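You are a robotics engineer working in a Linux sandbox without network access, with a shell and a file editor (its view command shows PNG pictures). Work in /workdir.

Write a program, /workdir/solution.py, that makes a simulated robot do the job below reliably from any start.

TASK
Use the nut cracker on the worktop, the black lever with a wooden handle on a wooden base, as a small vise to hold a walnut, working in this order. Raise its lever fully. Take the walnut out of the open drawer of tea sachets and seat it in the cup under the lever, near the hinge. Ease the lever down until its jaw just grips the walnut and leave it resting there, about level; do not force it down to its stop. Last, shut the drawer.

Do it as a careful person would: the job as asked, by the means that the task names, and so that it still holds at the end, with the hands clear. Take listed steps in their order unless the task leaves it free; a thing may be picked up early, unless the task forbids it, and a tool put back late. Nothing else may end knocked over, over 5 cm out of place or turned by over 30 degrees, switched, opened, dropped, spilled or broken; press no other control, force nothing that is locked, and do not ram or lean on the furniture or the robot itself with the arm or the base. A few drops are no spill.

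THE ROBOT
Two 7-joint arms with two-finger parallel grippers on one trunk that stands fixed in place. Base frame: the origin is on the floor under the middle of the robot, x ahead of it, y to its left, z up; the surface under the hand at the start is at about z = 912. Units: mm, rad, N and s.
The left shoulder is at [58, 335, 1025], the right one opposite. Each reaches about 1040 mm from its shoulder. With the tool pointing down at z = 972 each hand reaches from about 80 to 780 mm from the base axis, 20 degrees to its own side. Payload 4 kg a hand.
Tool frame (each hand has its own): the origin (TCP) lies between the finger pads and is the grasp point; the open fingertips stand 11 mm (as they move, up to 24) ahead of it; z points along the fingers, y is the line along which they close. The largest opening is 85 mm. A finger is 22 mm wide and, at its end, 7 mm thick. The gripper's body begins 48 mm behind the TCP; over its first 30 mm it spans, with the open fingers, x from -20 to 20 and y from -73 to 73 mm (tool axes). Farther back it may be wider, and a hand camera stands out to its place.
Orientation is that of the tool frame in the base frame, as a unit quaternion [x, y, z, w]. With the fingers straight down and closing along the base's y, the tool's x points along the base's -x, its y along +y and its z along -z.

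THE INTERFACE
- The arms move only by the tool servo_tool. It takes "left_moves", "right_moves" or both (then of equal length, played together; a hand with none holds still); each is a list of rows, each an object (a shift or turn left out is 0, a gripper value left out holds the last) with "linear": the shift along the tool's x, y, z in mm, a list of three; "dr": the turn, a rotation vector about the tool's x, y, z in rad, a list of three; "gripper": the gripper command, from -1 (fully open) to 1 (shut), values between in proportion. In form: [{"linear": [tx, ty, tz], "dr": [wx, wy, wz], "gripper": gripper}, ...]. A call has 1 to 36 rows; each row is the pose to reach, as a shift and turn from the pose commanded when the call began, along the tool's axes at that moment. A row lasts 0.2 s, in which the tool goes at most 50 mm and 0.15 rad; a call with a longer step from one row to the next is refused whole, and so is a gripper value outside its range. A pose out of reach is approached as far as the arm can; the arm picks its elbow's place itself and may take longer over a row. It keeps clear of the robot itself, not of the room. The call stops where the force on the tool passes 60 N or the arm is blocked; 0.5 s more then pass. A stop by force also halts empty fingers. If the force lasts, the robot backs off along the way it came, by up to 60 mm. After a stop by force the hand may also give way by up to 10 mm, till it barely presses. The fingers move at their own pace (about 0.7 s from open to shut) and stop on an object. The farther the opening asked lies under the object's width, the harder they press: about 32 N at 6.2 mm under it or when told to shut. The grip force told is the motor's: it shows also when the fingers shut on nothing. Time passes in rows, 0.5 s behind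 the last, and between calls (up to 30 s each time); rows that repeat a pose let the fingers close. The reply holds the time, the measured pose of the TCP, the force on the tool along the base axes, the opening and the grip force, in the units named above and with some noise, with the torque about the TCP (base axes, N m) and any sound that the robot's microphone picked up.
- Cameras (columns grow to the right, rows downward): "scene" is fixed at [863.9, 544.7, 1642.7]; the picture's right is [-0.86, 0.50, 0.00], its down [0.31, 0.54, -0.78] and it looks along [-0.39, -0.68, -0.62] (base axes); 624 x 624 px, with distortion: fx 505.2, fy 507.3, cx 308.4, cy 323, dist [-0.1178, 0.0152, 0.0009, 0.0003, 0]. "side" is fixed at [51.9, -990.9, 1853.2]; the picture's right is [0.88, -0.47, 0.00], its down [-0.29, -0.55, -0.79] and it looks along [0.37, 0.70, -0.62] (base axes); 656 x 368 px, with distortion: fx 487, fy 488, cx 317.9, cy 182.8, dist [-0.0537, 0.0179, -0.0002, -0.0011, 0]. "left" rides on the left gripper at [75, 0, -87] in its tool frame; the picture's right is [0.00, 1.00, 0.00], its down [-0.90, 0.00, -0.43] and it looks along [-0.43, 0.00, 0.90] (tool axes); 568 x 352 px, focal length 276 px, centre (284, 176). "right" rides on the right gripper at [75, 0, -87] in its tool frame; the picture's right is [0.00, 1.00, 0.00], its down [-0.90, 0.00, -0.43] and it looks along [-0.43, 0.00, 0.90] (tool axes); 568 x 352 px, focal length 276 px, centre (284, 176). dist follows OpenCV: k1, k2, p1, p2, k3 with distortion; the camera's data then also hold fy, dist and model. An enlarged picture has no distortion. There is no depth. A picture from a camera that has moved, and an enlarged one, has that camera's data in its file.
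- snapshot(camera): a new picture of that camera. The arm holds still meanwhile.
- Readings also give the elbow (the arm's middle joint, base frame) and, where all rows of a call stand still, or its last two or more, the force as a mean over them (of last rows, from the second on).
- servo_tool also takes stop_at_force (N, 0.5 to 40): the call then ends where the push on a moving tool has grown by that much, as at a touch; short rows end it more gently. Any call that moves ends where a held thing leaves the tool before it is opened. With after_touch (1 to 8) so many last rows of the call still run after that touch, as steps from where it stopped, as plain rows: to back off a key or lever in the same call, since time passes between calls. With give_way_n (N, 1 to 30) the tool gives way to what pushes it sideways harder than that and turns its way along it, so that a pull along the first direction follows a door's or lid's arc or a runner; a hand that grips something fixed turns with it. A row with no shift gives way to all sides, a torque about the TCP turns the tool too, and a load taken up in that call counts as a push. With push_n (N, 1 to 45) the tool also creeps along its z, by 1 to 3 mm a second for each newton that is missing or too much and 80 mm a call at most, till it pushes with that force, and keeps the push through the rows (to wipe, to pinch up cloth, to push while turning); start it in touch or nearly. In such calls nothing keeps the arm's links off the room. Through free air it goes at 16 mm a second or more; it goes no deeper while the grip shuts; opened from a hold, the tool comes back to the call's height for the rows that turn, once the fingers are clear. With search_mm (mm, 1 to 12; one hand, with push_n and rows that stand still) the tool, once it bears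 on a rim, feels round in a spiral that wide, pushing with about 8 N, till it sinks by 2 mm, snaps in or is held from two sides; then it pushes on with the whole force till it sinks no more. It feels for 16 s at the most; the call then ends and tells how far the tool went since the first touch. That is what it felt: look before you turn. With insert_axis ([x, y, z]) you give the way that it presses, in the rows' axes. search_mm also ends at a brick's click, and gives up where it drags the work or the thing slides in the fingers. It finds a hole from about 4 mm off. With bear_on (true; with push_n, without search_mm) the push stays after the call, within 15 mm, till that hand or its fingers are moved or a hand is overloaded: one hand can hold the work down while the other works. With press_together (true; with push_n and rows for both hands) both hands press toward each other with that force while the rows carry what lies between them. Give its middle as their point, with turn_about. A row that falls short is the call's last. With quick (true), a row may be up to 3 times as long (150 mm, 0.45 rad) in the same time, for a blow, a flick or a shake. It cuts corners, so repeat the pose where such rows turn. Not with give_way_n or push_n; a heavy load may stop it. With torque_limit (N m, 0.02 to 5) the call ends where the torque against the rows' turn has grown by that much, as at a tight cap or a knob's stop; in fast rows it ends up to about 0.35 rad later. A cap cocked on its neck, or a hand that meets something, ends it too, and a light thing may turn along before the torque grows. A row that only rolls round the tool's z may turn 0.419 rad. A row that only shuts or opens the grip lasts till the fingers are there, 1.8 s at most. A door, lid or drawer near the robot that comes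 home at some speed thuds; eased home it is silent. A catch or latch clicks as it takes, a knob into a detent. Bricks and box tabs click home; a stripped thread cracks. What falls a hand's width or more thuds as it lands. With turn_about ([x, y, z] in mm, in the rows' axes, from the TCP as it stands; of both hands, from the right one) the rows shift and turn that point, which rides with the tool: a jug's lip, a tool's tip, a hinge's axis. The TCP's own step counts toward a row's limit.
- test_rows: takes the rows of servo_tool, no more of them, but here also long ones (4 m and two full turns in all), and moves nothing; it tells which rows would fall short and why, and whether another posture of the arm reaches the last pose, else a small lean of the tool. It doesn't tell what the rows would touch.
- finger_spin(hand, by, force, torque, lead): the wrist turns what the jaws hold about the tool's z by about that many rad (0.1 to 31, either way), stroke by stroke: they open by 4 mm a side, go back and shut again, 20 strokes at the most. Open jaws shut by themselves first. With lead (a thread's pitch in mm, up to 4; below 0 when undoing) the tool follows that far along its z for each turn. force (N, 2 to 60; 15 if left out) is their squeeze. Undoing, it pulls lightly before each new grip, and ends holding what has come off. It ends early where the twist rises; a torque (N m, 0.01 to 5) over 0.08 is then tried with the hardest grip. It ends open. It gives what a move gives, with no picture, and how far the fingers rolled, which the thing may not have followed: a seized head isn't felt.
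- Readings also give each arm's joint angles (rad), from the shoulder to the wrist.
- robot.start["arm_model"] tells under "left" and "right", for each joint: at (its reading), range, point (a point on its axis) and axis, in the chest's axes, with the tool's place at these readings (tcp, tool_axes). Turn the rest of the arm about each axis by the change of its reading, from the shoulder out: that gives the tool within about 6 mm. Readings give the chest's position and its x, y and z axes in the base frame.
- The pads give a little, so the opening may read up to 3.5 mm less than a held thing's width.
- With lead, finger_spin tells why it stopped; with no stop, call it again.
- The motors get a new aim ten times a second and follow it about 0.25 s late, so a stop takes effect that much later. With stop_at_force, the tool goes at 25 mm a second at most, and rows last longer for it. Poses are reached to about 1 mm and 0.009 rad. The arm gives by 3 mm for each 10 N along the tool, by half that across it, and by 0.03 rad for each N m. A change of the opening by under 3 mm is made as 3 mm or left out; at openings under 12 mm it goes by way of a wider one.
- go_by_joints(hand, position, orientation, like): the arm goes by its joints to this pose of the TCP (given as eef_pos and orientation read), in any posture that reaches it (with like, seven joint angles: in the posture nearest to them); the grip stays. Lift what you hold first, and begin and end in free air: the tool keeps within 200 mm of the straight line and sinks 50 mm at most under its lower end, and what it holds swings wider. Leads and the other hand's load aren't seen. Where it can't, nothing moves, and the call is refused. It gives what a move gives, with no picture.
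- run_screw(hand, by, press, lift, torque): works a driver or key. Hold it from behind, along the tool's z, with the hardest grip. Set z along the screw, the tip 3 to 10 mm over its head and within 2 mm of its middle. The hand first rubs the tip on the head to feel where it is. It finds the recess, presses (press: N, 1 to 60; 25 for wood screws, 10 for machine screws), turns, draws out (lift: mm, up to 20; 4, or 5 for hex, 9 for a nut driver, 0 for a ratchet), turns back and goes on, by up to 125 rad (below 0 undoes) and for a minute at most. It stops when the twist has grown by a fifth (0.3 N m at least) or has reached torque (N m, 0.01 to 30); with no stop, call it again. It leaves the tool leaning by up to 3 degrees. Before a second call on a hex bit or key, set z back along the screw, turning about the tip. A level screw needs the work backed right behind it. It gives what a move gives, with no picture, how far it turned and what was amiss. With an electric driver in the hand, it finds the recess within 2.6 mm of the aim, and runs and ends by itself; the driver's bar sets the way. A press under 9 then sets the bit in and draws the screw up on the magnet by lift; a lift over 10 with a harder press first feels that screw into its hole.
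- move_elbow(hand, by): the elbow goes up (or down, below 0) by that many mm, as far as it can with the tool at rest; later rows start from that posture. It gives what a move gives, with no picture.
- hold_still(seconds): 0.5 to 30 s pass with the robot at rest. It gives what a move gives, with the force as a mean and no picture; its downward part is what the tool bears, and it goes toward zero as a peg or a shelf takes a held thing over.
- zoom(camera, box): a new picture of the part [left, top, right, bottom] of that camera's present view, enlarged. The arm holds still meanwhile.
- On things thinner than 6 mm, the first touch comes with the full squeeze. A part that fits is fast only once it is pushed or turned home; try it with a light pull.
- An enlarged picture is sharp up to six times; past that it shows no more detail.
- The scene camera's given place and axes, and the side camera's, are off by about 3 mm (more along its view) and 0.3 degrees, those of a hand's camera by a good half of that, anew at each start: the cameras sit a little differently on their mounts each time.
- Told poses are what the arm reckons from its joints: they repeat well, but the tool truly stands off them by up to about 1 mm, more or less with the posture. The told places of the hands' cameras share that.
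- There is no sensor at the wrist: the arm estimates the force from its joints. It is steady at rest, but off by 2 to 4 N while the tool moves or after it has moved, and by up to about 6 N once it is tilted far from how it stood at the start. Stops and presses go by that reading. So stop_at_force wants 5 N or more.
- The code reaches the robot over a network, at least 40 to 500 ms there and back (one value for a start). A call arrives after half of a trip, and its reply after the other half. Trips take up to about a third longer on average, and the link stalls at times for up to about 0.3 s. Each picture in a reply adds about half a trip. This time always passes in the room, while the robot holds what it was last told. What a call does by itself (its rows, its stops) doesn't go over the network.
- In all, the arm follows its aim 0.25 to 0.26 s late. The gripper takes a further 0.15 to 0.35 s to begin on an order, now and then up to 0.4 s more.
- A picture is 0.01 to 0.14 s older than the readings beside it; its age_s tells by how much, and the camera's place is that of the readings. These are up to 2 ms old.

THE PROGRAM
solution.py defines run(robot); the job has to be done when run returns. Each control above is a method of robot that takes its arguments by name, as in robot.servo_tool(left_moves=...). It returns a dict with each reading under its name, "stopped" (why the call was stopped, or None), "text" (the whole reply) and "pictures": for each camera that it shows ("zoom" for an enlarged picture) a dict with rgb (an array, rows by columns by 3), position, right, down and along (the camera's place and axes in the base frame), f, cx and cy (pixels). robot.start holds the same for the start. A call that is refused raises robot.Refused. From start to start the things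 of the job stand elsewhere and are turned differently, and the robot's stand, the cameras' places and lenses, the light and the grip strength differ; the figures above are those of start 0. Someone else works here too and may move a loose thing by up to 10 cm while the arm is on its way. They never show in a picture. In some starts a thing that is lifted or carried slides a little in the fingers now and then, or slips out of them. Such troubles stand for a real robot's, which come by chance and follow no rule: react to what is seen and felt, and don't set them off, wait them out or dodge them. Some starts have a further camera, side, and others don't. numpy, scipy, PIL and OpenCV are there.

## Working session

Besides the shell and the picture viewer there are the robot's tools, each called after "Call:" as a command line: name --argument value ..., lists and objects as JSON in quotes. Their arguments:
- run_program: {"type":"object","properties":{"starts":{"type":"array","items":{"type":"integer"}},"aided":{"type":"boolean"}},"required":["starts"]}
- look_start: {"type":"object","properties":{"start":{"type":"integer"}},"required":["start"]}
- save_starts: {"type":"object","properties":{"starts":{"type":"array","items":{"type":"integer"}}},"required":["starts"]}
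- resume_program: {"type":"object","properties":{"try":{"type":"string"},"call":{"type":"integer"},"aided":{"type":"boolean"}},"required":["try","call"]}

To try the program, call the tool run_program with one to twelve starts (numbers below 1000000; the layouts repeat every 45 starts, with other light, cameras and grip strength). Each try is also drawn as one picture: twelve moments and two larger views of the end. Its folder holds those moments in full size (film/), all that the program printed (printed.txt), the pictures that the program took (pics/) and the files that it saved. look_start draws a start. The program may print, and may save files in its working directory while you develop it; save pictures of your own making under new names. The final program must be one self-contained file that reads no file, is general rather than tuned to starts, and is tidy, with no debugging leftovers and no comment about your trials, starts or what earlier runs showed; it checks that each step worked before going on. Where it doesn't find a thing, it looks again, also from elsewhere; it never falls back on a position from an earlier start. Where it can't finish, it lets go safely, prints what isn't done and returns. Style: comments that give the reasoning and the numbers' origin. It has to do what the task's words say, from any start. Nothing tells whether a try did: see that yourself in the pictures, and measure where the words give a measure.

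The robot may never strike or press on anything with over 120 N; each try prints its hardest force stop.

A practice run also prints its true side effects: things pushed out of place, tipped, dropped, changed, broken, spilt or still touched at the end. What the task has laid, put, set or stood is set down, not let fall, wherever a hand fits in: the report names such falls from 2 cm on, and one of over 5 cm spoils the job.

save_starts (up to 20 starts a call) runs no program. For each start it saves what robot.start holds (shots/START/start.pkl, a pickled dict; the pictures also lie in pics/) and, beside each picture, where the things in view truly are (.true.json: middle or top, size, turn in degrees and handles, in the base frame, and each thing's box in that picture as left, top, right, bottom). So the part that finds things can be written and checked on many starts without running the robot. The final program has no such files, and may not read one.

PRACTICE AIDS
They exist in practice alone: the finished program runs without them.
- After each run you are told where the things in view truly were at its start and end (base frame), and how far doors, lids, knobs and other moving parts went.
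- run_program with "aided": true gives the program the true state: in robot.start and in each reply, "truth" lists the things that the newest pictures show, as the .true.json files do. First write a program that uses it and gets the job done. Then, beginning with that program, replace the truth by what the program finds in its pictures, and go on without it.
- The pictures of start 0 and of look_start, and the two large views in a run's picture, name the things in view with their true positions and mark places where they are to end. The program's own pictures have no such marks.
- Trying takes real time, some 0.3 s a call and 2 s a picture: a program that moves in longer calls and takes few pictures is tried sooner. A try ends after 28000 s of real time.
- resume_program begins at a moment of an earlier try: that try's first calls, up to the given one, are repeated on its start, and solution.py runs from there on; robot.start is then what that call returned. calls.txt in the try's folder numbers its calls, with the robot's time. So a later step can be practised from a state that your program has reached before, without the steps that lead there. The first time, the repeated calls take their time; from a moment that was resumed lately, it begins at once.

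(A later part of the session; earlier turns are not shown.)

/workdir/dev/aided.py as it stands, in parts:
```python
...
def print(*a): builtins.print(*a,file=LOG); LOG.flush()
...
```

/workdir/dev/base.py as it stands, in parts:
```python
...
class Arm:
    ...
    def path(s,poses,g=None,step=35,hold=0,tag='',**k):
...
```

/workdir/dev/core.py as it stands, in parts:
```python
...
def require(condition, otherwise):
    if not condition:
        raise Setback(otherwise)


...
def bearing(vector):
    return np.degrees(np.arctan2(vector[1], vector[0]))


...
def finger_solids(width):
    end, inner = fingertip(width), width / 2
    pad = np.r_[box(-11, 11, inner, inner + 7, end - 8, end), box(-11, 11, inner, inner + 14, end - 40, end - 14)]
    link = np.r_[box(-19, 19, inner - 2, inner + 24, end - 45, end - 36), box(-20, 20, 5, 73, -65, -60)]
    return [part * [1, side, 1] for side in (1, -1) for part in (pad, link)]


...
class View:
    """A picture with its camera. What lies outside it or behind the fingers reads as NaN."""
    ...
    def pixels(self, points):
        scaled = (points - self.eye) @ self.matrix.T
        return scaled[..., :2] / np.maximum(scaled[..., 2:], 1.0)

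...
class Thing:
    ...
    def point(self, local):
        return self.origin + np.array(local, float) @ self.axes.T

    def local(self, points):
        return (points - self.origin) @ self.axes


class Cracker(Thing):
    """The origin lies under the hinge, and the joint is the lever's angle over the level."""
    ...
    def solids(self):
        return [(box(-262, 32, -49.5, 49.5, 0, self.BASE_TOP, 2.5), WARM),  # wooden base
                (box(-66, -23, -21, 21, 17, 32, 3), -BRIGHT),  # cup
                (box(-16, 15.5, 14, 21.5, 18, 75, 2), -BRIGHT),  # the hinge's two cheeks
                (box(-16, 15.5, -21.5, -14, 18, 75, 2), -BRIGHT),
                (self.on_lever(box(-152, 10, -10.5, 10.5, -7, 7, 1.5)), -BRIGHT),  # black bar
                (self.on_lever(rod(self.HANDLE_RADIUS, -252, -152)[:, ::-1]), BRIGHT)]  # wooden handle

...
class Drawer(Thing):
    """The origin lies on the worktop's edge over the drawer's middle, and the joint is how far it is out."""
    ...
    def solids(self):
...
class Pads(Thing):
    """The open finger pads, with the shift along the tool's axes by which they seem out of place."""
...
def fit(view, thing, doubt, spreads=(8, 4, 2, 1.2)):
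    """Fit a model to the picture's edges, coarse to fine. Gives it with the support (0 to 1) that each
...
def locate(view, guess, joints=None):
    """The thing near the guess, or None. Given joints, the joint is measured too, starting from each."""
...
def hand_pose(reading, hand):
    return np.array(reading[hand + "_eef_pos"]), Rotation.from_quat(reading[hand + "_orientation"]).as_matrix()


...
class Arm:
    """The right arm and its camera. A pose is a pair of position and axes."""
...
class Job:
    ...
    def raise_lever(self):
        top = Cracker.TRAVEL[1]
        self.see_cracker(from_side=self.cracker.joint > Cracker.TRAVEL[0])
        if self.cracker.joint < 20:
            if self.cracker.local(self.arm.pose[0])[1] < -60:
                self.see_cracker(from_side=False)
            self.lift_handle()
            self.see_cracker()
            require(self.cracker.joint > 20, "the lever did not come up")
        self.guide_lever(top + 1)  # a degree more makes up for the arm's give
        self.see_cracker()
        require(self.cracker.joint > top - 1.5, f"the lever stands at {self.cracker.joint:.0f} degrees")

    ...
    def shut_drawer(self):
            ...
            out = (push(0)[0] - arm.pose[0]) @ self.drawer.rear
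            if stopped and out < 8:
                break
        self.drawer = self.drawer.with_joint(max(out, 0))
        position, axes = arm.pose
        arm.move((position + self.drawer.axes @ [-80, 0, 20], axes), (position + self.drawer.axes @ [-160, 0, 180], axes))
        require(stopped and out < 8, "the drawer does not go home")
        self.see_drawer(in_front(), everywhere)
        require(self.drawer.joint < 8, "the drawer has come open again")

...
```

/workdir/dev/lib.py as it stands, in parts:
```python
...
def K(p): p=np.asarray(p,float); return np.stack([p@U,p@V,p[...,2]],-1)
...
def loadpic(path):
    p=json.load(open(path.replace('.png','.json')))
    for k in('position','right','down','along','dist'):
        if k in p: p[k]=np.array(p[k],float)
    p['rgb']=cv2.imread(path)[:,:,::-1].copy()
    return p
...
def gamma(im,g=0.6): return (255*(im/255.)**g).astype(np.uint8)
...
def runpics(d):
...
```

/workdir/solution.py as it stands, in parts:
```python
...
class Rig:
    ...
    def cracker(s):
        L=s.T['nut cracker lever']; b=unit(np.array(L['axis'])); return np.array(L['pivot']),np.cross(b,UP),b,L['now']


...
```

```bash
cd /workdir; cat > dev/off.py <<'E'
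import sys,time; sys.path.insert(0,'dev')
from lib import runpics,K,U,V,start,truth,grid as mosaic,gamma
from core import *
import core as C
RUNS=['007_start17']+['008_start%d'%i for i in (86,55,73,69,65,50)]
def mkview(p):
    fing=(); e=0
    if p.get('pose'):
        R=np.array(p['pose'][1]); fing=[f@R.T+p['pose'][0] for f in finger_solids(p['width'])]; e=R@p['mount']
    return View(p,fing,e)
def calrun(r):
    P=runpics('runs/'+r); p=P['look']
    f,q=fit(View(p),Pads(np.array(p['pose'][0]),np.array(p['pose'][1])),(1,1,1),(5,2.5,1.2))
    for p in P.values(): p['mount']=f.state
    return P
def tcr(T):
    L=T['nut cracker lever']; ax=np.array(L['axis']); return Cracker(*L['pivot'][:2],np.degrees(np.arctan2(ax[1],ax[0]))-90,L['now'])
def tdr(T):
    d=T['toaster drawer']; D=np.array(d['centre'])+(43+d['now']-250)*U; return Drawer(*D[:2],-45,d['now'])
def overlay(p,things,s=1,g=0.7,pts=()):
    v=mkview(p); im=cv2.resize(gamma(p['rgb'],g),None,fx=s,fy=s,interpolation=cv2.INTER_CUBIC)
    for th in things:
        for sol,q in th.solids():
            if q is None: continue
            px=(v.pixels(th.point(sol))+0.5)*s-0.5
            h=cv2.convexHull((px*16).clip(-1e6,1e6).astype(np.int32)); cv2.polylines(im,[h],True,(0,255,255),1,cv2.LINE_AA,4)
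    for q,c in pts: cv2.circle(im,tuple((((v.pixels(np.array(q,float))+0.5)*s-0.5)*16).astype(int)),32,c,-1,cv2.LINE_AA,4)
    return np.ascontiguousarray(im)
if __name__=='__main__':
    rng=np.random.default_rng(int(sys.argv[3]) if len(sys.argv)>3 else 0); big=float(sys.argv[2])
    PP=[calrun(r) for r in RUNS]
    for t in sys.argv[1].split(','):
        out=[]
        for P in PP:
            if t not in P: continue
            p=P[t]; v=mkview(p); dr=t in('drawer','dview','shut'); T=(tdr if dr else tcr)(p['truth'])
            joints=range(0,340,20) if t in('dview','shut') else T.joint+np.array([-20,20]) if dr else range(-6,81,7) if t.startswith('side') else None
            g=type(T)(*(T.state+rng.uniform(-1,1,size=4)*[big,big,big/7,0 if joints is None else 5])); t0=time.time()
            f=locate(v,g,joints); t0=time.time()-t0
            if f is None: out.append('   none               '); continue
            e=f.state-T.state; e[:2]=K(np.r_[e[:2],0])[:2]
            out.append('%4.1f %4.1f %4.1f %4.1f %.2f'%(*e,fit(v,f,(.01,)*4,(1.2,))[1].mean()))
        print('%-8s'%t,'|'.join(out),'%.1fs'%t0,flush=True)
E
(python3 dev/off.py look,prelever,side29,side80,precup,placed,side80b,side28,prepush,side0,drawer,dview,shut 5 > /tmp/a.txt &  python3 dev/off.py look,prelever,side29,side80,precup,placed,side80b,side28,prepush,side0,drawer,dview,shut 60 > /tmp/b.txt; wait); cat /tmp/a.txt; echo; cat /tmp/b.txt
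```

```text
look     -1.2  0.3 -0.0 -0.0 0.92| 2.2 -2.2 -0.3 -0.0 0.92|-2.0 -0.4 -0.0 -0.0 0.83| 1.4  0.5  0.3  0.0 0.90|-0.1  1.2  0.5 -0.0 0.89| 1.0  0.5  0.3 -0.0 0.89| 0.9  1.5  0.2 -0.0 0.94 0.2s
prelever -1.4 -0.4 -0.0 -0.0 0.90|-1.2 -2.8 -0.4  0.0 0.86|-0.7 -0.5  0.0 -0.0 0.79|-2.4  0.5  0.2  0.0 0.91| 3.0  1.4  0.4 -0.0 0.80| 0.8  1.2  0.4 -0.0 0.82| 0.2  1.5  0.3 -0.0 0.90 0.3s
side29   -1.2  0.0 -0.6 -0.0 0.89|-0.9 -1.9 -0.2 -0.1 0.93|-0.7 -0.8 -0.3  0.2 0.91|-0.5 -0.3  1.0 -0.2 0.89| 0.6  1.1  0.3 -0.0 0.94| 0.5  0.5  0.2 -0.1 0.92|-0.1  1.7  0.3 -0.1 0.92 1.0s
side80   -0.7  0.3 -0.5  0.3 0.85|-0.6 -2.1  0.3  0.0 0.91|-1.4 -0.6 -0.5  0.3 0.92| 1.3 -0.1  1.1 -1.8 0.84|-0.3  1.6  0.0 -0.0 0.82| 0.1  1.2 -0.1 -0.1 0.92| 0.7  1.7  0.1 -0.2 0.89 1.0s
precup    0.2 -0.7 -0.7 -0.0 0.89| 1.9 -1.9 -0.2  0.0 0.91|-0.1 -0.9 -0.4 -0.0 0.85|-0.1  0.3  0.3 -0.0 0.84| 0.7  0.7  0.2 -0.0 0.90| 1.0  1.1  0.9 -0.0 0.92| 1.3 -0.2  0.1 -0.0 0.91 0.3s
placed   -0.3 -0.7 -0.8  0.0 0.85| 1.5 -1.5 -0.1 -0.0 0.90| 1.8 -1.4 -3.4  0.0 0.84| 1.9  0.4  1.1 -0.0 0.79|-0.2  0.3  0.1 -0.0 0.88| 0.9  0.3 -0.1  0.0 0.88| 0.6 -0.5 -0.1 -0.0 0.91 0.3s
side80b  -0.8  0.3 -0.8  0.3 0.81|-0.2 -2.3  0.2  0.0 0.89|-1.0 -0.5 -0.6  0.2 0.91|-0.8 -0.3  0.8 -0.4 0.80| 0.1  1.3 -0.1 -0.1 0.81| 0.3  0.6 -0.2 -0.1 0.89| 0.4  1.2  0.1 -0.3 0.89 1.1s
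side28   -0.7  0.0 -0.9 -0.3 0.85|-1.1 -2.3  0.0  0.1 0.91|-1.4 -0.8 -0.4  0.0 0.91|-1.1 -0.1  0.9 -0.2 0.85|-0.1  1.6 -0.0 -0.0 0.92| 0.6  1.2  0.1 -0.0 0.90| 0.3  1.2  0.3 -0.0 0.90 1.1s
prepush  -0.9 -0.2 -0.5  0.0 0.88| 0.5 -2.1 -0.2 -0.0 0.89|-1.3 -0.5 -0.4  0.0 0.84|-0.8  0.4  0.5 -0.0 0.90|-0.4  1.7  0.2 -0.0 0.85| 0.2  0.7  0.1 -0.0 0.87| 0.2  0.8  0.0 -0.0 0.90 0.3s
side0    -0.8 -0.2 -0.3 -0.2 0.82|-1.0 -2.7 -0.6 -0.4 0.85|-1.0 -0.7 -0.5 -0.1 0.89|-0.6 -0.4  0.8 -0.1 0.84| 0.0  1.6 -0.0 -0.3 0.83| 0.4  1.2  0.1  0.1 0.91| 0.3  0.6 -0.1 -0.2 0.81 1.2s
drawer   -0.8 -0.7 -0.3  0.3 0.98| 1.2 -1.1 -0.2  0.9 0.82|-0.3 -1.3 -0.3  0.0 0.88|-0.8 -1.8  0.4  0.0 0.85| 0.8  0.3  0.1  0.4 0.90|-0.4  0.2  0.2 -2.6 0.90|-0.2 -0.1  0.2  1.1 0.86 0.4s
dview    -3.8 -1.4 -0.1 -1.9 0.99| 2.3 -0.4 -0.1  1.2 0.96|-0.9 -1.3 -0.1 -0.7 0.99|-1.3 -1.2  0.4 -0.7 0.96| 2.1  0.3  0.2  1.4 0.99|-0.1  0.7  0.2  0.5 1.00|-1.2  0.3  0.2 -0.8 0.98 1.3s
shut     -3.3 -6.5 -0.3  8.9 0.99| 2.9 -4.0 -0.7  8.0 1.00|-0.4 -5.4 -0.6  8.8 0.99| 0.4 -5.7 -0.0  8.6 0.98| 2.0 -0.1  0.5  0.4 0.77| 1.2 -4.5 -0.5 11.2 0.96|-0.9 -3.2 -0.6  7.8 1.00 1.2s

look     -1.2  0.3 -0.0 -0.0 0.92| 2.2 -2.2 -0.3 -0.0 0.92|-2.0 -0.4 -0.0 -0.0 0.83| 1.4  0.5  0.3 -0.0 0.90|-0.1  1.2  0.5 -0.0 0.89| 1.0  0.5  0.3 -0.0 0.89| 0.9  1.5  0.2 -0.0 0.94 0.2s
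prelever -1.4 -0.4 -0.0 -0.0 0.90|-1.2 -2.8 -0.4  0.0 0.86|-0.7 -0.5  0.0 -0.0 0.79|-2.4  0.5  0.2  0.0 0.91| 3.0  1.4  0.4 -0.0 0.80| 0.8  1.2  0.4 -0.0 0.82| 0.2  1.5  0.3 -0.0 0.90 0.2s
side29   -1.2  0.0 -0.6 -0.0 0.89|-0.9 -1.9 -0.2 -0.1 0.93|-0.7 -0.8 -0.3  0.2 0.91|-0.5 -0.3  1.0 -0.2 0.89| 0.6  1.1  0.3 -0.0 0.94| 0.5  0.5  0.2 -0.1 0.92|-0.1  1.7  0.3 -0.1 0.92 1.0s
side80   -0.7  0.3 -0.5  0.3 0.85|-0.6 -2.1  0.3  0.0 0.91|-1.4 -0.6 -0.5  0.3 0.92| 1.3 -0.1  1.1 -1.8 0.84|-0.3  1.6  0.0 -0.0 0.82| 0.1  1.2 -0.1 -0.1 0.92| 0.7  1.7  0.1 -0.2 0.89 1.1s
precup    0.2 -0.7 -0.7 -0.0 0.89| 1.9 -1.9 -0.2 -0.0 0.91|-0.1 -0.9 -0.4 -0.0 0.85|-0.1  0.3  0.3 -0.0 0.83| 0.6  0.7  0.2 -0.0 0.90| 1.0  1.1  0.9 -0.0 0.92| 1.3 -0.2  0.1 -0.0 0.91 0.3s
placed   -0.3 -0.7 -0.8  0.0 0.85| 1.6 -1.5 -0.1 -0.0 0.90|-0.1 -0.9 -1.3  0.0 0.87| 1.9  0.4  1.1 -0.0 0.79|-0.2  0.3  0.1 -0.0 0.88| 0.9  0.3 -0.1  0.0 0.88| 0.6 -0.5 -0.1  0.0 0.91 0.3s
side80b  -0.8  0.3 -0.8  0.3 0.81|-0.2 -2.3  0.2  0.0 0.89|-1.0 -0.5 -0.6  0.2 0.91|-0.8 -0.3  0.8 -0.4 0.80| 0.1  1.3 -0.1 -0.1 0.81| 0.3  0.6 -0.2 -0.1 0.89| 0.4  1.2  0.1 -0.3 0.89 1.1s
side28   -0.7  0.0 -0.9 -0.3 0.85|-1.1 -2.3  0.0  0.1 0.91|-1.4 -0.8 -0.4  0.0 0.91|-1.1 -0.1  0.9 -0.2 0.85|-0.1  1.6 -0.0 -0.0 0.92| 0.6  1.2  0.1 -0.0 0.90| 0.3  1.2  0.3 -0.0 0.90 1.1s
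prepush  -0.9 -0.2 -0.5  0.0 0.88| 0.6 -2.1 -0.2 -0.0 0.89|-1.3 -0.5 -0.4  0.0 0.84|-0.8  0.4  0.5  0.0 0.90|-0.4  1.7  0.2 -0.0 0.85| 0.2  0.7  0.1 -0.0 0.87| 0.2  0.8  0.0 -0.0 0.90 0.3s
side0    -0.8 -0.2 -0.3 -0.2 0.82|-1.0 -2.7 -0.6 -0.4 0.85|-1.0 -0.7 -0.5 -0.1 0.89|-0.6 -0.4  0.8 -0.1 0.84| 0.0  1.6 -0.0 -0.3 0.83| 0.4  1.2  0.1  0.1 0.91| 0.3  0.6 -0.1 -0.2 0.81 1.2s
drawer   -0.8 -0.7 -0.3  0.3 0.98| 1.2 -1.1 -0.2  0.9 0.82|-0.3 -1.3 -0.3  0.0 0.88|-0.8 -1.8  0.4  0.0 0.85| 0.8  0.3  0.1  0.4 0.90|-0.4  0.2  0.2 -2.6 0.90|-0.2 -0.1  0.2  1.1 0.86 0.5s
dview    -3.8 -1.4 -0.1 -1.9 0.99| 2.3 -0.4 -0.1  1.2 0.96|-0.9 -1.3 -0.1 -0.7 0.99|-1.3 -1.2  0.4 -0.7 0.96| 2.1  0.3  0.2  1.4 0.99|-0.0  0.7  0.2  0.5 1.00|-1.2  0.3  0.2 -0.8 0.98 1.4s
shut     -3.3 -6.5 -0.3  8.9 0.99| 2.7 98.7 -0.1  7.9 0.76|-0.4 -5.4 -0.6  8.8 0.99| 1.0 -102.3  0.8  8.8 0.83| 2.0 -0.1  0.5  0.4 0.77| 1.4 100.0 -0.2 10.2 0.77|-0.9 -3.2 -0.6  7.8 1.00 1.2s
```

```bash
cd /workdir; python3 - <<'E'
s=open('dev/core.py').read()
s=s.replace('''require(self.drawer.joint < 8, "the drawer has come open again")''','''require(self.drawer.joint < 20, "the drawer has come open again")''')
s=s.replace('self.cracker.joint > top - 1.5','self.cracker.joint > top - 2.5')
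open('dev/core.py','w').write(s)
E
cat > dev/harness.py <<'E'


# ======== development harness ========
import json, sys, builtins, traceback
_U=np.array([1,-1,0])/2**.5; _V=np.array([1,1,0])/2**.5
def _K(p): p=np.array(p,float); return np.array([p@_U,p@_V,p[2]])
def _f(v,n=0): return ' '.join(f'{x:.{n}f}' for x in v)
_LOG=open('out.txt','w'); _T={}; _PICS=[]
def _log(*a): builtins.print(*a,file=_LOG); _LOG.flush()
def print(*a): builtins.print(*a); _log('>>>',*a)
def _who():
    st=[f.name for f in traceback.extract_stack() if hasattr(Job,f.name)]
    return '.'.join(st[-2:])
class _Spy:
    def __init__(s,r): s.r=r; s.start=r.start; s.Refused=r.Refused; s.last=r.start; s.note(r.start)
    def note(s,r):
        for t in r.get('truth',[]): _T[t['name']]=t
    def __getattr__(s,name):
        def call(**k):
            try: r=getattr(s.r,name)(**k)
            except s.r.Refused as e: _log('REFUSED',name,e); raise
            s.note(r)
            if name in('snapshot','zoom'):
                pic=list(r['pictures'].values())[0]; cam=k['camera']
                _PICS.append(dict(tag=_who(),cam=cam,position=np.array(pic['position']).tolist(),f=pic['f'],truth=dict(_T),seen=[t['name'] for t in r.get('truth',[])],pose=[x.tolist() for x in hand_pose(s.last,cam)] if cam in('left','right') else None,width=s.last.get(cam+'_width'),mount=_ARM[0].mount_error.tolist()))
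                json.dump(_PICS,open('log.json','w'))
                _log(f'  pic{len(_PICS)-1} {name} {_who()}')
            else:
                s.last=r; h=k.get('hand','right')
                extra=[l for l in r['text'].split('\n') if not l.startswith(('t:','left_','right_','chest','right joints','left joints','hardest','stops so','stopped in'))]
                _log(f"{name[:2]} {_who()} t{r['t']:.0f} p[{_f(_K(r[h+'_eef_pos']))}] F[{_f(_K(r[h+'_wrist_force']))}] w{r[h+'_width']} q[{_f(r[h+'_joint angles'],1)}]",(r['stopped'] or '')[:90],extra or '')
            return r
        return call
_locate,_spot,_run,_init,_plan=locate,spot_walnut,run,Arm.__init__,Job.plan_grasp
_ARM=[]
def _arm(self,robot): _init(self,robot); _ARM.append(self)
Arm.__init__=_arm
def locate(view,guess,joints=None):
    t=_locate(view,guess,joints)
    if t is None: _log('    locate NONE',guess.NAME); return t
    s=f'    {t.NAME} {_f(_K(t.origin)[:2])} h{t.state[2]:.1f} j{t.joint:.1f} sup{fit(view,t,(.01,)*4,(1.2,))[1].mean():.2f}'
    L=_T.get('nut cracker lever'); d=_T.get('toaster drawer')
    if isinstance(t,Cracker) and L: s+=f" err {_f(_K(t.origin-L['pivot'])[:2],1)} h{t.state[2]-bearing(L['axis'])+90:.1f} j{t.joint-L['now']:.1f} (true {L['now']})"
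    if isinstance(t,Drawer) and d: s+=f" err {_f(_K(t.origin-d['centre']-(d['now']-207)*_U)[:2],1)} j{t.joint-d['now']:.1f}"
    _log(s); return t
def spot_walnut(view,places):
    n,sc=_spot(view,places)
    if n is not None: _log(f'    nut {_f(_K(n))} sure{sc:.2f}',f"err {_f(_K(n-_T['walnut']['centre']),1)}" if 'walnut' in _T else '')
    return n,sc
def run(robot): _run(_Spy(robot))
E
cat > dev/mk.sh <<'E'
#!/bin/sh
cd /workdir; if [ "$1" = h ]; then cat dev/core.py dev/harness.py > solution.py; else cp dev/core.py solution.py; fi
E
chmod +x dev/mk.sh; dev/mk.sh h
```

```text
(no output)
```

Call:
run_program --starts '[90,91]' --aided true

```text
start 90: the program ran to its end; ended at 250 s after 114 calls; force stops 0; side effects: none; picture: runs/010_start90/film.png
truly, at the start (base frame, mm): nut cracker lever middle [543.0, -287.0, 961.0], turned to -6.0 degrees (shut -6.0, open 80.0); walnut middle [643.0, 124.0, 766.0], turned -122.0 degrees; nut cracker cup top [607.0, -351.0, 935.0], turned -135.0 degrees; toaster drawer middle [670.0, 103.0, 771.0], slid to 250.0 (shut 0.0, open 340.0); tea sachet middle [540.0, 131.0, 749.0], turned -132.0 degrees; tea sachet middle [592.0, 182.0, 749.0], turned -135.0 degrees; tea sachet middle [641.0, 234.0, 749.0], turned -134.0 degrees; nut cracker middle [558.0, -302.0, 950.0], turned -135.0 degrees; tea sachet middle [597.0, 73.0, 749.0], turned -131.0 degrees; tea sachet middle [650.0, 125.0, 749.0], turned -132.0 degrees; tea sachet middle [700.0, 174.0, 749.0], turned -137.0 degrees
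truly, at the end (base frame, mm): nut cracker lever middle [542.0, -286.0, 973.0], turned to -0.6 degrees (shut -6.0, open 80.0); walnut middle [606.0, -354.0, 951.0], turned -145.0 degrees; nut cracker cup top [607.0, -350.0, 935.0], turned -135.0 degrees; toaster drawer middle [847.0, -74.0, 771.0], slid to -0.0 (shut 0.0, open 340.0); tea sachet middle [730.0, -58.0, 749.0], turned -132.0 degrees; tea sachet middle [781.0, -7.0, 749.0], turned -135.0 degrees; tea sachet middle [830.0, 44.0, 749.0], turned -134.0 degrees
truly, parts that move: nut cracker lever turns from -6 (shut) to 80 (open) degrees: -6 at the start, -6 to 80 on the way, -0.6 at the end; toaster drawer slides from 0 (shut) to 340 (open) mm: 250 at the start, -0 to 250 on the way, -0 at the end; dishwasher heavy button slides from 0 (shut) to 2 (open) mm: -0 at the start, -0 to -0 on the way, -0 at the end; dishwasher normal button slides from 0 (shut) to 2 (open) mm: -0 at the start, -0 to -0 on the way, -0 at the end; dishwasher quick button slides from 0 (shut) to 2 (open) mm: -0 at the start, -0 to -0 on the way, -0 at the end; dishwasher cancel button slides from 0 (shut) to 2 (open) mm: -0 at the start, -0 to -0 on the way, -0 at the end; browning dial turns from 0 (shut) to 180 (open) degrees: 90 at the start, 90 to 90 on the way, 90 at the end; toaster cancel button slides from 0 (shut) to 2 (open) mm: -0 at the start, -0 to -0 on the way, -0 at the end
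Could not seat the walnut in the cup at this attempt: the walnut lies beside the cup's middle.
Done: the lever rests on the walnut at -1.2 degrees, and the drawer is shut.

start 91: the program ran to its end; ended at 238 s after 89 calls; force stops 0; side effects: none; picture: runs/010_start91/film.png
truly, at the start (base frame, mm): nut cracker lever middle [654.0, -176.0, 961.0], turned to -6.0 degrees (shut -6.0, open 80.0); walnut middle [741.0, 218.0, 766.0], turned 113.0 degrees; nut cracker cup top [718.0, -240.0, 935.0], turned -135.0 degrees; toaster drawer middle [705.0, 138.0, 771.0], slid to 250.0 (shut 0.0, open 340.0)
truly, at the end (base frame, mm): nut cracker lever middle [655.0, -177.0, 974.0], turned to -0.5 degrees (shut -6.0, open 80.0); walnut middle [721.0, -234.0, 951.0], turned 32.0 degrees; nut cracker cup top [720.0, -241.0, 935.0], turned -135.0 degrees; toaster drawer middle [882.0, -38.0, 771.0], slid to -0.0 (shut 0.0, open 340.0); tea sachet middle [759.0, -17.0, 749.0], turned -132.0 degrees; tea sachet middle [811.0, 33.0, 749.0], turned -135.0 degrees; tea sachet middle [861.0, 85.0, 749.0], turned -134.0 degrees; nut cracker middle [670.0, -192.0, 950.0], turned -135.0 degrees; dishwasher heavy button middle [459.0, -183.0, 806.0], slid to -0.0 (shut 0.0, open 2.0); tea sachet middle [816.0, -75.0, 749.0], turned -131.0 degrees; dishwasher normal button middle [431.0, -211.0, 806.0], slid to -0.0 (shut 0.0, open 2.0)
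truly, parts that move: nut cracker lever turns from -6 (shut) to 80 (open) degrees: -6 at the start, -6 to 80 on the way, -0.5 at the end; toaster drawer slides from 0 (shut) to 340 (open) mm: 250 at the start, -0 to 250 on the way, -0 at the end; browning dial turns from 0 (shut) to 180 (open) degrees: 90 at the start, 90 to 90 on the way, 90 at the end; dishwasher heavy button slides from 0 (shut) to 2 (open) mm: -0 at the start, -0 to -0 on the way, -0 at the end; microwave pizza key slides from 0 (shut) to 2 (open) mm: -0 at the start, -0 to -0 on the way, -0 at the end; dishwasher normal button slides from 0 (shut) to 2 (open) mm: -0 at the start, -0 to -0 on the way, -0 at the end; microwave reheat key slides from 0 (shut) to 2 (open) mm: -0 at the start, -0 to -0 on the way, -0 at the end; microwave potato key slides from 0 (shut) to 2 (open) mm: -0 at the start, -0 to -0 on the way, -0 at the end
Done: the lever rests on the walnut at -0.2 degrees, and the drawer is shut.
```

```bash
cd /workdir; cut -c1-170 runs/010_start90/out.txt
```

```text
go survey t2 p[78 438 1335] F[-1 -0 0] w85.1 q[0.1 0.0 -0.1 0.9 0.0 2.0 3.0]  
go survey t20 p[502 172 1142] F[-0 0 2] w85.1 q[0.7 0.1 -0.1 1.7 0.8 1.3 -1.7]  
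se survey t21 p[502 172 1142] F[-0 0 2] w85.1 q[0.7 0.1 -0.1 1.7 0.8 1.3 -1.7]  
  pic0 snapshot survey
go raise_lever.see_cracker t22 p[502 172 1142] F[-0 0 2] w85.1 q[0.7 0.1 -0.1 1.7 0.8 1.3 -1.7]  
se raise_lever.see_cracker t23 p[502 172 1142] F[-0 0 2] w85.1 q[0.7 0.1 -0.1 1.7 0.8 1.3 -1.7]  
  pic1 snapshot raise_lever.see_cracker
    nut cracker 719 184 h-44.3 j-6.0 sup0.90 err -3.5 2.8 h0.7 j-0.0 (true -6.0)
se raise_lever.lift_handle t25 p[424 180 1028] F[-1 1 3] w50.4 q[1.0 0.4 -0.1 1.9 1.0 1.4 -2.4]  
  pic2 snapshot lift_handle.confirm_cracker
    nut cracker 717 184 h-44.4 j-6.0 sup0.83 err -5.5 2.7 h0.6 j0.0 (true -6.0)
se raise_lever.lift_handle t27 p[482 182 959] F[-2 1 2] w50.1 q[0.9 0.5 -0.0 2.1 1.1 1.2 -2.5]  
se raise_lever.lift_handle t29 p[482 181 959] F[-2 1 2] w24.1 q[0.9 0.5 -0.0 2.1 1.1 1.2 -2.5]  
se raise_lever.lift_handle t32 p[517 181 1102] F[-3 -1 -1] w24.1 q[0.4 0.2 -0.0 1.5 0.3 1.3 -1.3]  
se raise_lever.lift_handle t33 p[517 181 1102] F[-0 1 2] w50.4 q[0.4 0.2 -0.0 1.5 0.3 1.3 -1.3]  
se raise_lever.lift_handle t35 p[492 81 1143] F[-1 2 1] w50.4 q[0.4 -0.1 -0.0 1.7 0.3 1.4 -1.2]  
go raise_lever.see_cracker t41 p[652 15 1122] F[-1 -0 0] w50.4 q[-0.9 0.1 0.1 2.1 -1.2 1.2 0.7]  
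se raise_lever.see_cracker t43 p[652 15 1122] F[-1 0 0] w85.1 q[-0.9 0.1 0.1 2.1 -1.2 1.2 0.7]  
  pic3 snapshot raise_lever.see_cracker
    nut cracker 719 181 h-44.3 j29.3 sup0.93 err -1.9 -1.6 h0.3 j-0.2 (true 29.5)
se raise_lever.guide_lever t46 p[562 109 1092] F[2 0 2] w40.3 q[-0.8 0.3 -0.1 2.1 -1.2 1.4 0.3]  
se raise_lever.guide_lever t47 p[551 175 1072] F[1 -2 3] w40.3 q[-0.7 0.4 -0.2 2.1 -1.4 1.3 0.4]  
se raise_lever.guide_lever t52 p[695 175 1169] F[-5 -0 1] w40.9 q[-0.8 0.5 -0.1 1.8 -1.6 1.4 -0.6]  
se raise_lever.guide_lever t54 p[687 105 1167] F[-0 -0 4] w40.3 q[-0.9 0.5 -0.1 1.9 -1.5 1.6 -0.6]  
go raise_lever.see_cracker t58 p[654 12 1161] F[-1 2 2] w40.3 q[-1.0 0.1 0.0 2.0 -1.2 1.3 0.5]  
se raise_lever.see_cracker t60 p[655 12 1161] F[0 -0 2] w85.1 q[-0.9 0.1 0.0 2.0 -1.2 1.3 0.5]  
  pic4 snapshot raise_lever.see_cracker
    nut cracker 720 181 h-44.2 j80.0 sup0.91 err -1.3 -1.0 h0.4 j-0.0 (true 80.0)
go see_drawer.travel t66 p[461 118 1105] F[-0 -1 1] w85.1 q[0.4 -0.2 -0.0 2.0 0.2 0.9 -0.5]  
go see_drawer.travel t69 p[347 512 989] F[-0 -0 2] w85.1 q[0.7 0.7 -0.0 1.2 0.2 0.8 -0.3]  
se find_walnut.see_drawer t70 p[347 512 989] F[-0 -1 2] w85.1 q[0.7 0.7 -0.0 1.2 0.2 0.8 -0.3]  
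  pic5 snapshot find_walnut.see_drawer
    drawer 443 547 h-44.6 j249.7 sup0.90 err -1.4 0.6 j-0.3
  pic6 zoom find_walnut.see_walnut
    nut 367 544 767 sure0.99 err -0.4 2.1 0.6
se seat_walnut.pick_walnut t73 p[307 530 896] F[-1 1 1] w50.1 q[1.1 1.2 0.5 0.6 0.2 1.4 -1.5]  
  pic7 zoom pick_walnut.see_walnut
    nut 366 544 766 sure1.00 err -0.8 1.2 0.0
se seat_walnut.pick_walnut t74 p[334 536 826] F[-1 0 2] w50.1 q[1.1 1.2 0.5 0.7 0.2 1.2 -1.5]  
  pic8 zoom pick_walnut.see_walnut
    nut 366 544 767 sure0.95 err -0.8 1.2 0.5
se seat_walnut.pick_walnut t77 p[357 541 781] F[-1 1 3] w50.1 q[1.0 1.3 0.5 0.7 0.2 1.2 -1.5]  
se seat_walnut.pick_walnut t79 p[357 541 781] F[-1 1 3] w36.1 q[1.0 1.3 0.5 0.7 0.2 1.2 -1.5]  
se bring_walnut.carry t84 p[552 517 972] F[-0 0 0] w35.6 q[0.8 1.1 0.5 0.6 0.2 1.3 -1.2]  
se bring_walnut.carry t86 p[552 289 981] F[-1 1 1] w35.6 q[1.1 0.7 0.8 1.6 0.4 0.8 -1.6]  
  pic9 zoom bring_walnut.check_hold
    nut 565 289 968 sure1.00 err -0.0 1.3 -0.1
se bring_walnut.carry t88 p[583 179 994] F[-1 1 1] w35.6 q[1.2 0.5 0.9 2.0 0.6 0.6 -1.6]  
  pic10 snapshot seat_walnut.set_in_cup
    nut cracker 721 183 h-44.1 j80.0 sup0.90 err -0.7 0.9 h0.5 j-0.0 (true 80.0)
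se set_in_cup.carry t90 p[663 183 986] F[-3 1 2] w35.6 q[1.0 0.5 0.9 1.9 0.6 0.5 -1.5]  
se set_in_cup.carry t91 p[663 182 978] F[-1 0 2] w35.6 q[1.0 0.5 0.9 1.9 0.6 0.5 -1.5]  
se set_in_cup.carry t95 p[663 182 966] F[-2 1 2] w35.6 q[1.0 0.6 0.9 1.9 0.6 0.5 -1.5] stopped in row 16 (right hand): the force on the tool changed by as much as was ask
se set_in_cup.carry t96 p[663 182 966] F[-2 1 2] w35.6 q[1.0 0.6 0.9 1.9 0.6 0.5 -1.5]  
se seat_walnut.set_in_cup t97 p[663 182 966] F[-2 1 2] w40.0 q[1.0 0.6 0.9 1.9 0.6 0.5 -1.5]  
se seat_walnut.set_in_cup t98 p[663 182 966] F[-2 1 2] w45.9 q[1.0 0.6 0.9 1.9 0.6 0.5 -1.5]  
se seat_walnut.set_in_cup t100 p[620 182 1035] F[-1 -0 -0] w45.9 q[1.1 0.4 0.9 1.9 0.6 0.7 -1.5]  
  pic11 snapshot set_in_cup.confirm_cracker
    nut cracker 720 184 h-45.1 j80.0 sup0.86 err -0.8 1.2 h-0.6 j-0.0 (true 80.0)
  pic12 zoom set_in_cup.see_walnut
    nut 685 188 952 sure0.98 err -1.0 1.2 -1.0
>>> Could not seat the walnut in the cup at this attempt: the walnut lies beside the cup's middle.
se let_go t102 p[620 182 1034] F[-1 -0 -1] w50.1 q[1.1 0.4 0.9 1.9 0.6 0.7 -1.5]  
se let_go t104 p[556 181 1098] F[0 1 0] w50.1 q[1.3 0.3 0.9 1.8 0.6 1.0 -1.6]  
go find_walnut.travel t107 p[545 188 1126] F[-2 -0 1] w50.1 q[0.7 0.2 0.0 1.8 1.0 1.3 -1.9]  
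se seat_walnut.find_walnut t108 p[545 188 1126] F[-2 -0 1] w84.8 q[0.7 0.2 0.0 1.8 1.0 1.3 -1.9]  
  pic13 snapshot seat_walnut.find_walnut
    nut cracker 720 184 h-44.2 j80.0 sup0.91 err -0.9 1.6 h0.4 j-0.0 (true 80.0)
  pic14 zoom find_walnut.see_walnut
    nut 684 187 952 sure1.00 err -1.7 0.6 -1.2
se seat_walnut.pick_walnut t110 p[612 177 1069] F[-3 -0 2] w50.1 q[0.5 0.2 0.1 1.9 0.9 0.9 -1.6]  
  pic15 zoom pick_walnut.see_walnut
    nut 685 188 951 sure0.91 err -0.5 1.0 -2.5
se seat_walnut.pick_walnut t112 p[644 181 1004] F[-2 -2 2] w50.1 q[0.5 0.3 0.1 1.9 1.1 0.7 -1.8]  
  pic16 zoom pick_walnut.see_walnut
    nut 685 188 951 sure0.94 err -1.0 1.4 -1.6
se seat_walnut.pick_walnut t114 p[674 187 965] F[-2 -0 1] w50.1 q[0.4 0.4 0.2 2.0 1.2 0.6 -1.9]  
se seat_walnut.pick_walnut t116 p[673 188 967] F[-2 1 4] w31.6 q[0.4 0.4 0.2 2.0 1.2 0.6 -1.9]  
se bring_walnut.carry t117 p[663 183 996] F[-1 0 2] w31.6 q[0.4 0.4 0.1 1.9 1.1 0.6 -1.8]  
se bring_walnut.carry t118 p[584 185 996] F[-1 -0 1] w31.6 q[0.6 0.3 0.1 1.9 1.0 0.9 -2.0]  
  pic17 zoom bring_walnut.check_hold
    nut 595 189 981 sure0.42 err -0.1 5.3 -3.2
se bring_walnut.carry t119 p[583 182 996] F[-0 0 1] w31.6 q[0.6 0.3 0.1 1.9 1.0 0.9 -2.0]  
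  pic18 snapshot seat_walnut.set_in_cup
    nut cracker 720 184 h-44.0 j80.0 sup0.90 err -1.2 1.4 h0.6 j-0.0 (true 80.0)
se set_in_cup.carry t122 p[664 183 988] F[-3 -2 2] w31.6 q[0.5 0.4 0.2 1.9 1.0 0.7 -1.9]  
se set_in_cup.carry t123 p[663 183 980] F[-0 0 2] w31.6 q[0.5 0.4 0.2 1.9 1.0 0.7 -1.9]  
se set_in_cup.carry t127 p[664 183 966] F[-2 -0 6] w31.6 q[0.5 0.4 0.2 1.9 1.1 0.7 -1.9]  
se seat_walnut.set_in_cup t128 p[664 183 966] F[-1 0 2] w35.6 q[0.5 0.4 0.2 1.9 1.1 0.7 -1.9]  
se seat_walnut.set_in_cup t130 p[664 183 966] F[-1 0 2] w46.5 q[0.5 0.4 0.2 1.9 1.1 0.7 -1.9]  
se seat_walnut.set_in_cup t131 p[620 182 1032] F[-1 -0 0] w46.5 q[0.5 0.3 0.1 1.9 0.9 0.9 -1.8]  
  pic19 snapshot set_in_cup.confirm_cracker
    nut cracker 720 184 h-44.0 j80.0 sup0.87 err -1.0 1.2 h0.6 j-0.0 (true 80.0)
  pic20 zoom set_in_cup.see_walnut
    nut 677 180 952 sure0.84 err -1.4 2.1 0.7
se seat_walnut t134 p[563 51 1092] F[-2 2 1] w60.5 q[0.6 -0.1 0.1 2.1 0.9 1.1 -1.7]  
go lower_lever.travel t141 p[657 15 1161] F[-0 -1 2] w60.5 q[-0.9 0.1 0.1 2.0 -1.2 1.3 0.5]  
go lower_lever.see_cracker t142 p[656 15 1161] F[-0 -1 2] w60.5 q[-0.9 0.1 0.1 2.0 -1.2 1.3 0.5]  
se lower_lever.see_cracker t143 p[656 15 1161] F[-0 -1 2] w85.1 q[-0.9 0.1 0.1 2.0 -1.2 1.3 0.5]  
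  pic21 snapshot lower_lever.see_cracker
    nut cracker 720 181 h-44.1 j79.9 sup0.90 err -1.1 -1.1 h0.5 j-0.1 (true 80.0)
se lower_lever.guide_lever t147 p[687 106 1167] F[-1 -0 2] w40.0 q[-0.9 0.5 -0.1 1.9 -1.5 1.6 -0.6]  
se lower_lever.guide_lever t148 p[686 177 1166] F[-1 -2 3] w40.0 q[-0.7 0.5 -0.1 1.9 -1.6 1.4 -0.6]  
se lower_lever.guide_lever t154 p[545 172 1062] F[1 -0 4] w40.0 q[-0.6 0.4 -0.1 2.2 -1.4 1.3 0.4]  
se lower_lever.guide_lever t155 p[560 109 1090] F[0 1 2] w40.0 q[-0.8 0.3 -0.0 2.1 -1.3 1.4 0.4]  
go lower_lever.see_cracker t157 p[656 12 1120] F[-0 2 2] w40.0 q[-0.9 0.1 0.0 2.1 -1.2 1.2 0.7]  
se lower_lever.see_cracker t158 p[656 12 1120] F[-1 1 2] w85.1 q[-0.9 0.1 0.0 2.1 -1.2 1.2 0.7]  
  pic22 snapshot lower_lever.see_cracker
    nut cracker 720 181 h-44.3 j28.0 sup0.92 err -1.2 -1.5 h0.3 j-0.1 (true 28.1)
go lower_lever t166 p[542 79 1138] F[-0 1 1] w85.1 q[0.3 -0.0 -0.1 1.7 0.5 1.3 -1.3]  
se lower_lever t168 p[542 178 1137] F[-1 -1 2] w0.0 q[0.5 0.2 -0.0 1.5 0.5 1.3 -1.4]  
  pic23 snapshot lower_lever.confirm_cracker
    nut cracker 720 184 h-44.0 j28.0 sup0.88 err -0.8 1.8 h0.6 j-0.1 (true 28.1)
se lower_lever t171 p[504 181 1052] F[0 2 2] w0.0 q[0.5 0.2 -0.1 1.7 0.6 1.1 -1.6]  
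se lower_lever t179 p[498 181 1017] F[-1 1 2] w0.0 q[0.5 0.2 -0.1 1.8 0.6 1.1 -1.7]  
se lower_lever t182 p[498 180 1008] F[0 1 4] w0.0 q[0.6 0.2 -0.1 1.8 0.6 1.0 -1.7] stopped in row 13 (right hand): the force on the tool changed by as much as was asked; 
se lower_lever t183 p[497 180 1012] F[-0 1 1] w0.0 q[0.6 0.2 -0.1 1.8 0.6 1.1 -1.7]  
se lower_lever t186 p[498 180 1008] F[1 1 4] w0.0 q[0.6 0.2 -0.1 1.8 0.6 1.0 -1.7] stopped in row 10 (right hand): the force on the tool changed by as much as was asked; 
se lower_lever t187 p[498 180 1012] F[-2 2 -0] w0.0 q[0.6 0.2 -0.1 1.8 0.6 1.0 -1.7]  
se lower_lever t189 p[499 81 1088] F[-1 1 1] w0.0 q[0.5 -0.1 -0.0 1.9 0.5 1.2 -1.5]  
go lower_lever.see_cracker t196 p[657 15 1097] F[-1 1 2] w0.0 q[-0.9 0.2 0.1 2.1 -1.2 1.2 0.8]  
se lower_lever.see_cracker t198 p[657 15 1097] F[-1 2 2] w85.1 q[-0.9 0.2 0.1 2.1 -1.2 1.2 0.8]  
  pic24 snapshot lower_lever.see_cracker
    nut cracker 720 181 h-44.5 j-1.2 sup0.86 err -1.4 -1.3 h0.1 j-0.6 (true -0.6)
go see_drawer.travel t204 p[460 119 1105] F[1 -0 1] w85.1 q[0.4 -0.2 -0.0 2.0 0.2 0.9 -0.5]  
go see_drawer.travel t208 p[246 462 978] F[1 1 1] w85.1 q[1.2 0.7 0.0 1.5 1.2 0.9 -1.7]  
se shut_drawer.see_drawer t209 p[247 462 979] F[1 1 1] w85.1 q[1.2 0.7 0.0 1.5 1.2 0.9 -1.7]  
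  pic25 snapshot shut_drawer.see_drawer
    drawer 441 547 h-44.6 j249.1 sup1.00 err -2.7 0.1 j-0.9
go shut_drawer t220 p[149 445 944] F[-0 0 2] w85.1 q[1.2 0.8 -0.0 1.1 0.7 1.3 1.4]  
se shut_drawer t222 p[149 445 815] F[0 2 1] w0.0 q[1.3 1.0 -0.0 1.2 0.7 1.0 1.2]  
se shut_drawer t223 p[179 445 815] F[-1 1 2] w0.0 q[1.2 1.0 0.0 1.3 0.7 1.0 1.3]  
se shut_drawer t225 p[201 446 814] F[-4 -1 0] w0.0 q[1.2 1.0 0.0 1.3 0.7 0.9 1.3]  
se shut_drawer t229 p[412 446 810] F[-4 1 2] w0.0 q[1.1 1.0 0.4 1.6 1.2 0.5 0.9]  
se shut_drawer t231 p[432 445 811] F[-2 0 2] w0.0 q[1.1 1.0 0.4 1.6 1.2 0.5 0.9]  ['heard: thud']
se shut_drawer t236 p[440 444 811] F[-3 0 2] w0.0 q[1.1 1.0 0.4 1.6 1.2 0.5 0.9] stopped in row 21 (right hand): the force on the tool changed by as much as was asked; th
se shut_drawer t238 p[280 444 991] F[-1 0 2] w0.0 q[1.3 0.7 0.2 1.4 0.9 1.1 1.3]  
go see_drawer.travel t247 p[245 461 979] F[-2 1 1] w0.0 q[1.2 0.7 0.0 1.5 1.2 0.9 -1.7]  
se shut_drawer.see_drawer t249 p[245 461 979] F[-2 1 2] w85.1 q[1.2 0.7 0.0 1.5 1.2 0.9 -1.7]  
  pic26 snapshot shut_drawer.see_drawer
    drawer 441 543 h-44.7 j7.9 sup0.92 err -3.0 -3.9 j7.9
>>> Done: the lever rests on the walnut at -1.2 degrees, and the drawer is shut.
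```

```bash
cd /workdir; cat > dev/pv.py <<'E'
import sys; sys.path.insert(0,'dev')
from off import *
import glob,json
from lib import loadpic
def pics(run):
    d='runs/'+run; L=json.load(open(d+'/log.json'))
    fs=[f for f in sorted(glob.glob(d+'/pics/*.png')) if not f.split('/')[-1].startswith('000')]
    out=[]
    for f,l in zip(fs,L):
        p=loadpic(f); p.update(l); p['position']=np.array(p['position']); p['mount']=np.array(p['mount']); out.append(p)
    return out
if __name__=='__main__':
    ims=[];lab=[]
    for a in sys.argv[1:]:
        run,idx=a.split(':'); P=pics(run)
        for i in eval('['+idx+']'):
            p=P[i]; T=p['truth']
            ims.append(overlay(p,[],pts=[(T['walnut']['centre'],(0,255,0))] if 'walnut' in T else [])); lab.append(f"{run[-3:]} {i} {p['tag']}")
            if 'walnut' in T and 'nut cracker lever' in T: print(run,i,'nut in cracker frame',tcr(T).local(np.array(T['walnut']['centre'])).round(1),{k:v for k,v in T['walnut'].items() if k in('size','turn','tilt')})
    mosaic(ims,2 if len(ims)<=6 else 3,'dev/o.png',lab)
E
python3 dev/pv.py 010_start90:9,10,12,14,20,24
```

```text
010_start90 9 nut in cracker frame [-155.5  106.5   56. ] {'size': [36.0, 31.0, 31.0], 'tilt': 10}
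010_start90 10 nut in cracker frame [-126.6   -2.6   68. ] {'size': [36.0, 31.0, 31.0], 'tilt': 10}
010_start90 12 nut in cracker frame [-35.3   4.5  41. ] {'size': [36.0, 31.0, 31.0], 'tilt': 32}
010_start90 14 nut in cracker frame [-35.3   4.5  41. ] {'size': [36.0, 31.0, 31.0], 'tilt': 32}
010_start90 20 nut in cracker frame [-42.5  -3.9  39. ] {'size': [36.0, 31.0, 31.0], 'tilt': 44}
010_start90 24 nut in cracker frame [-42.5  -3.9  39. ] {'size': [36.0, 31.0, 31.0], 'tilt': 44}
```

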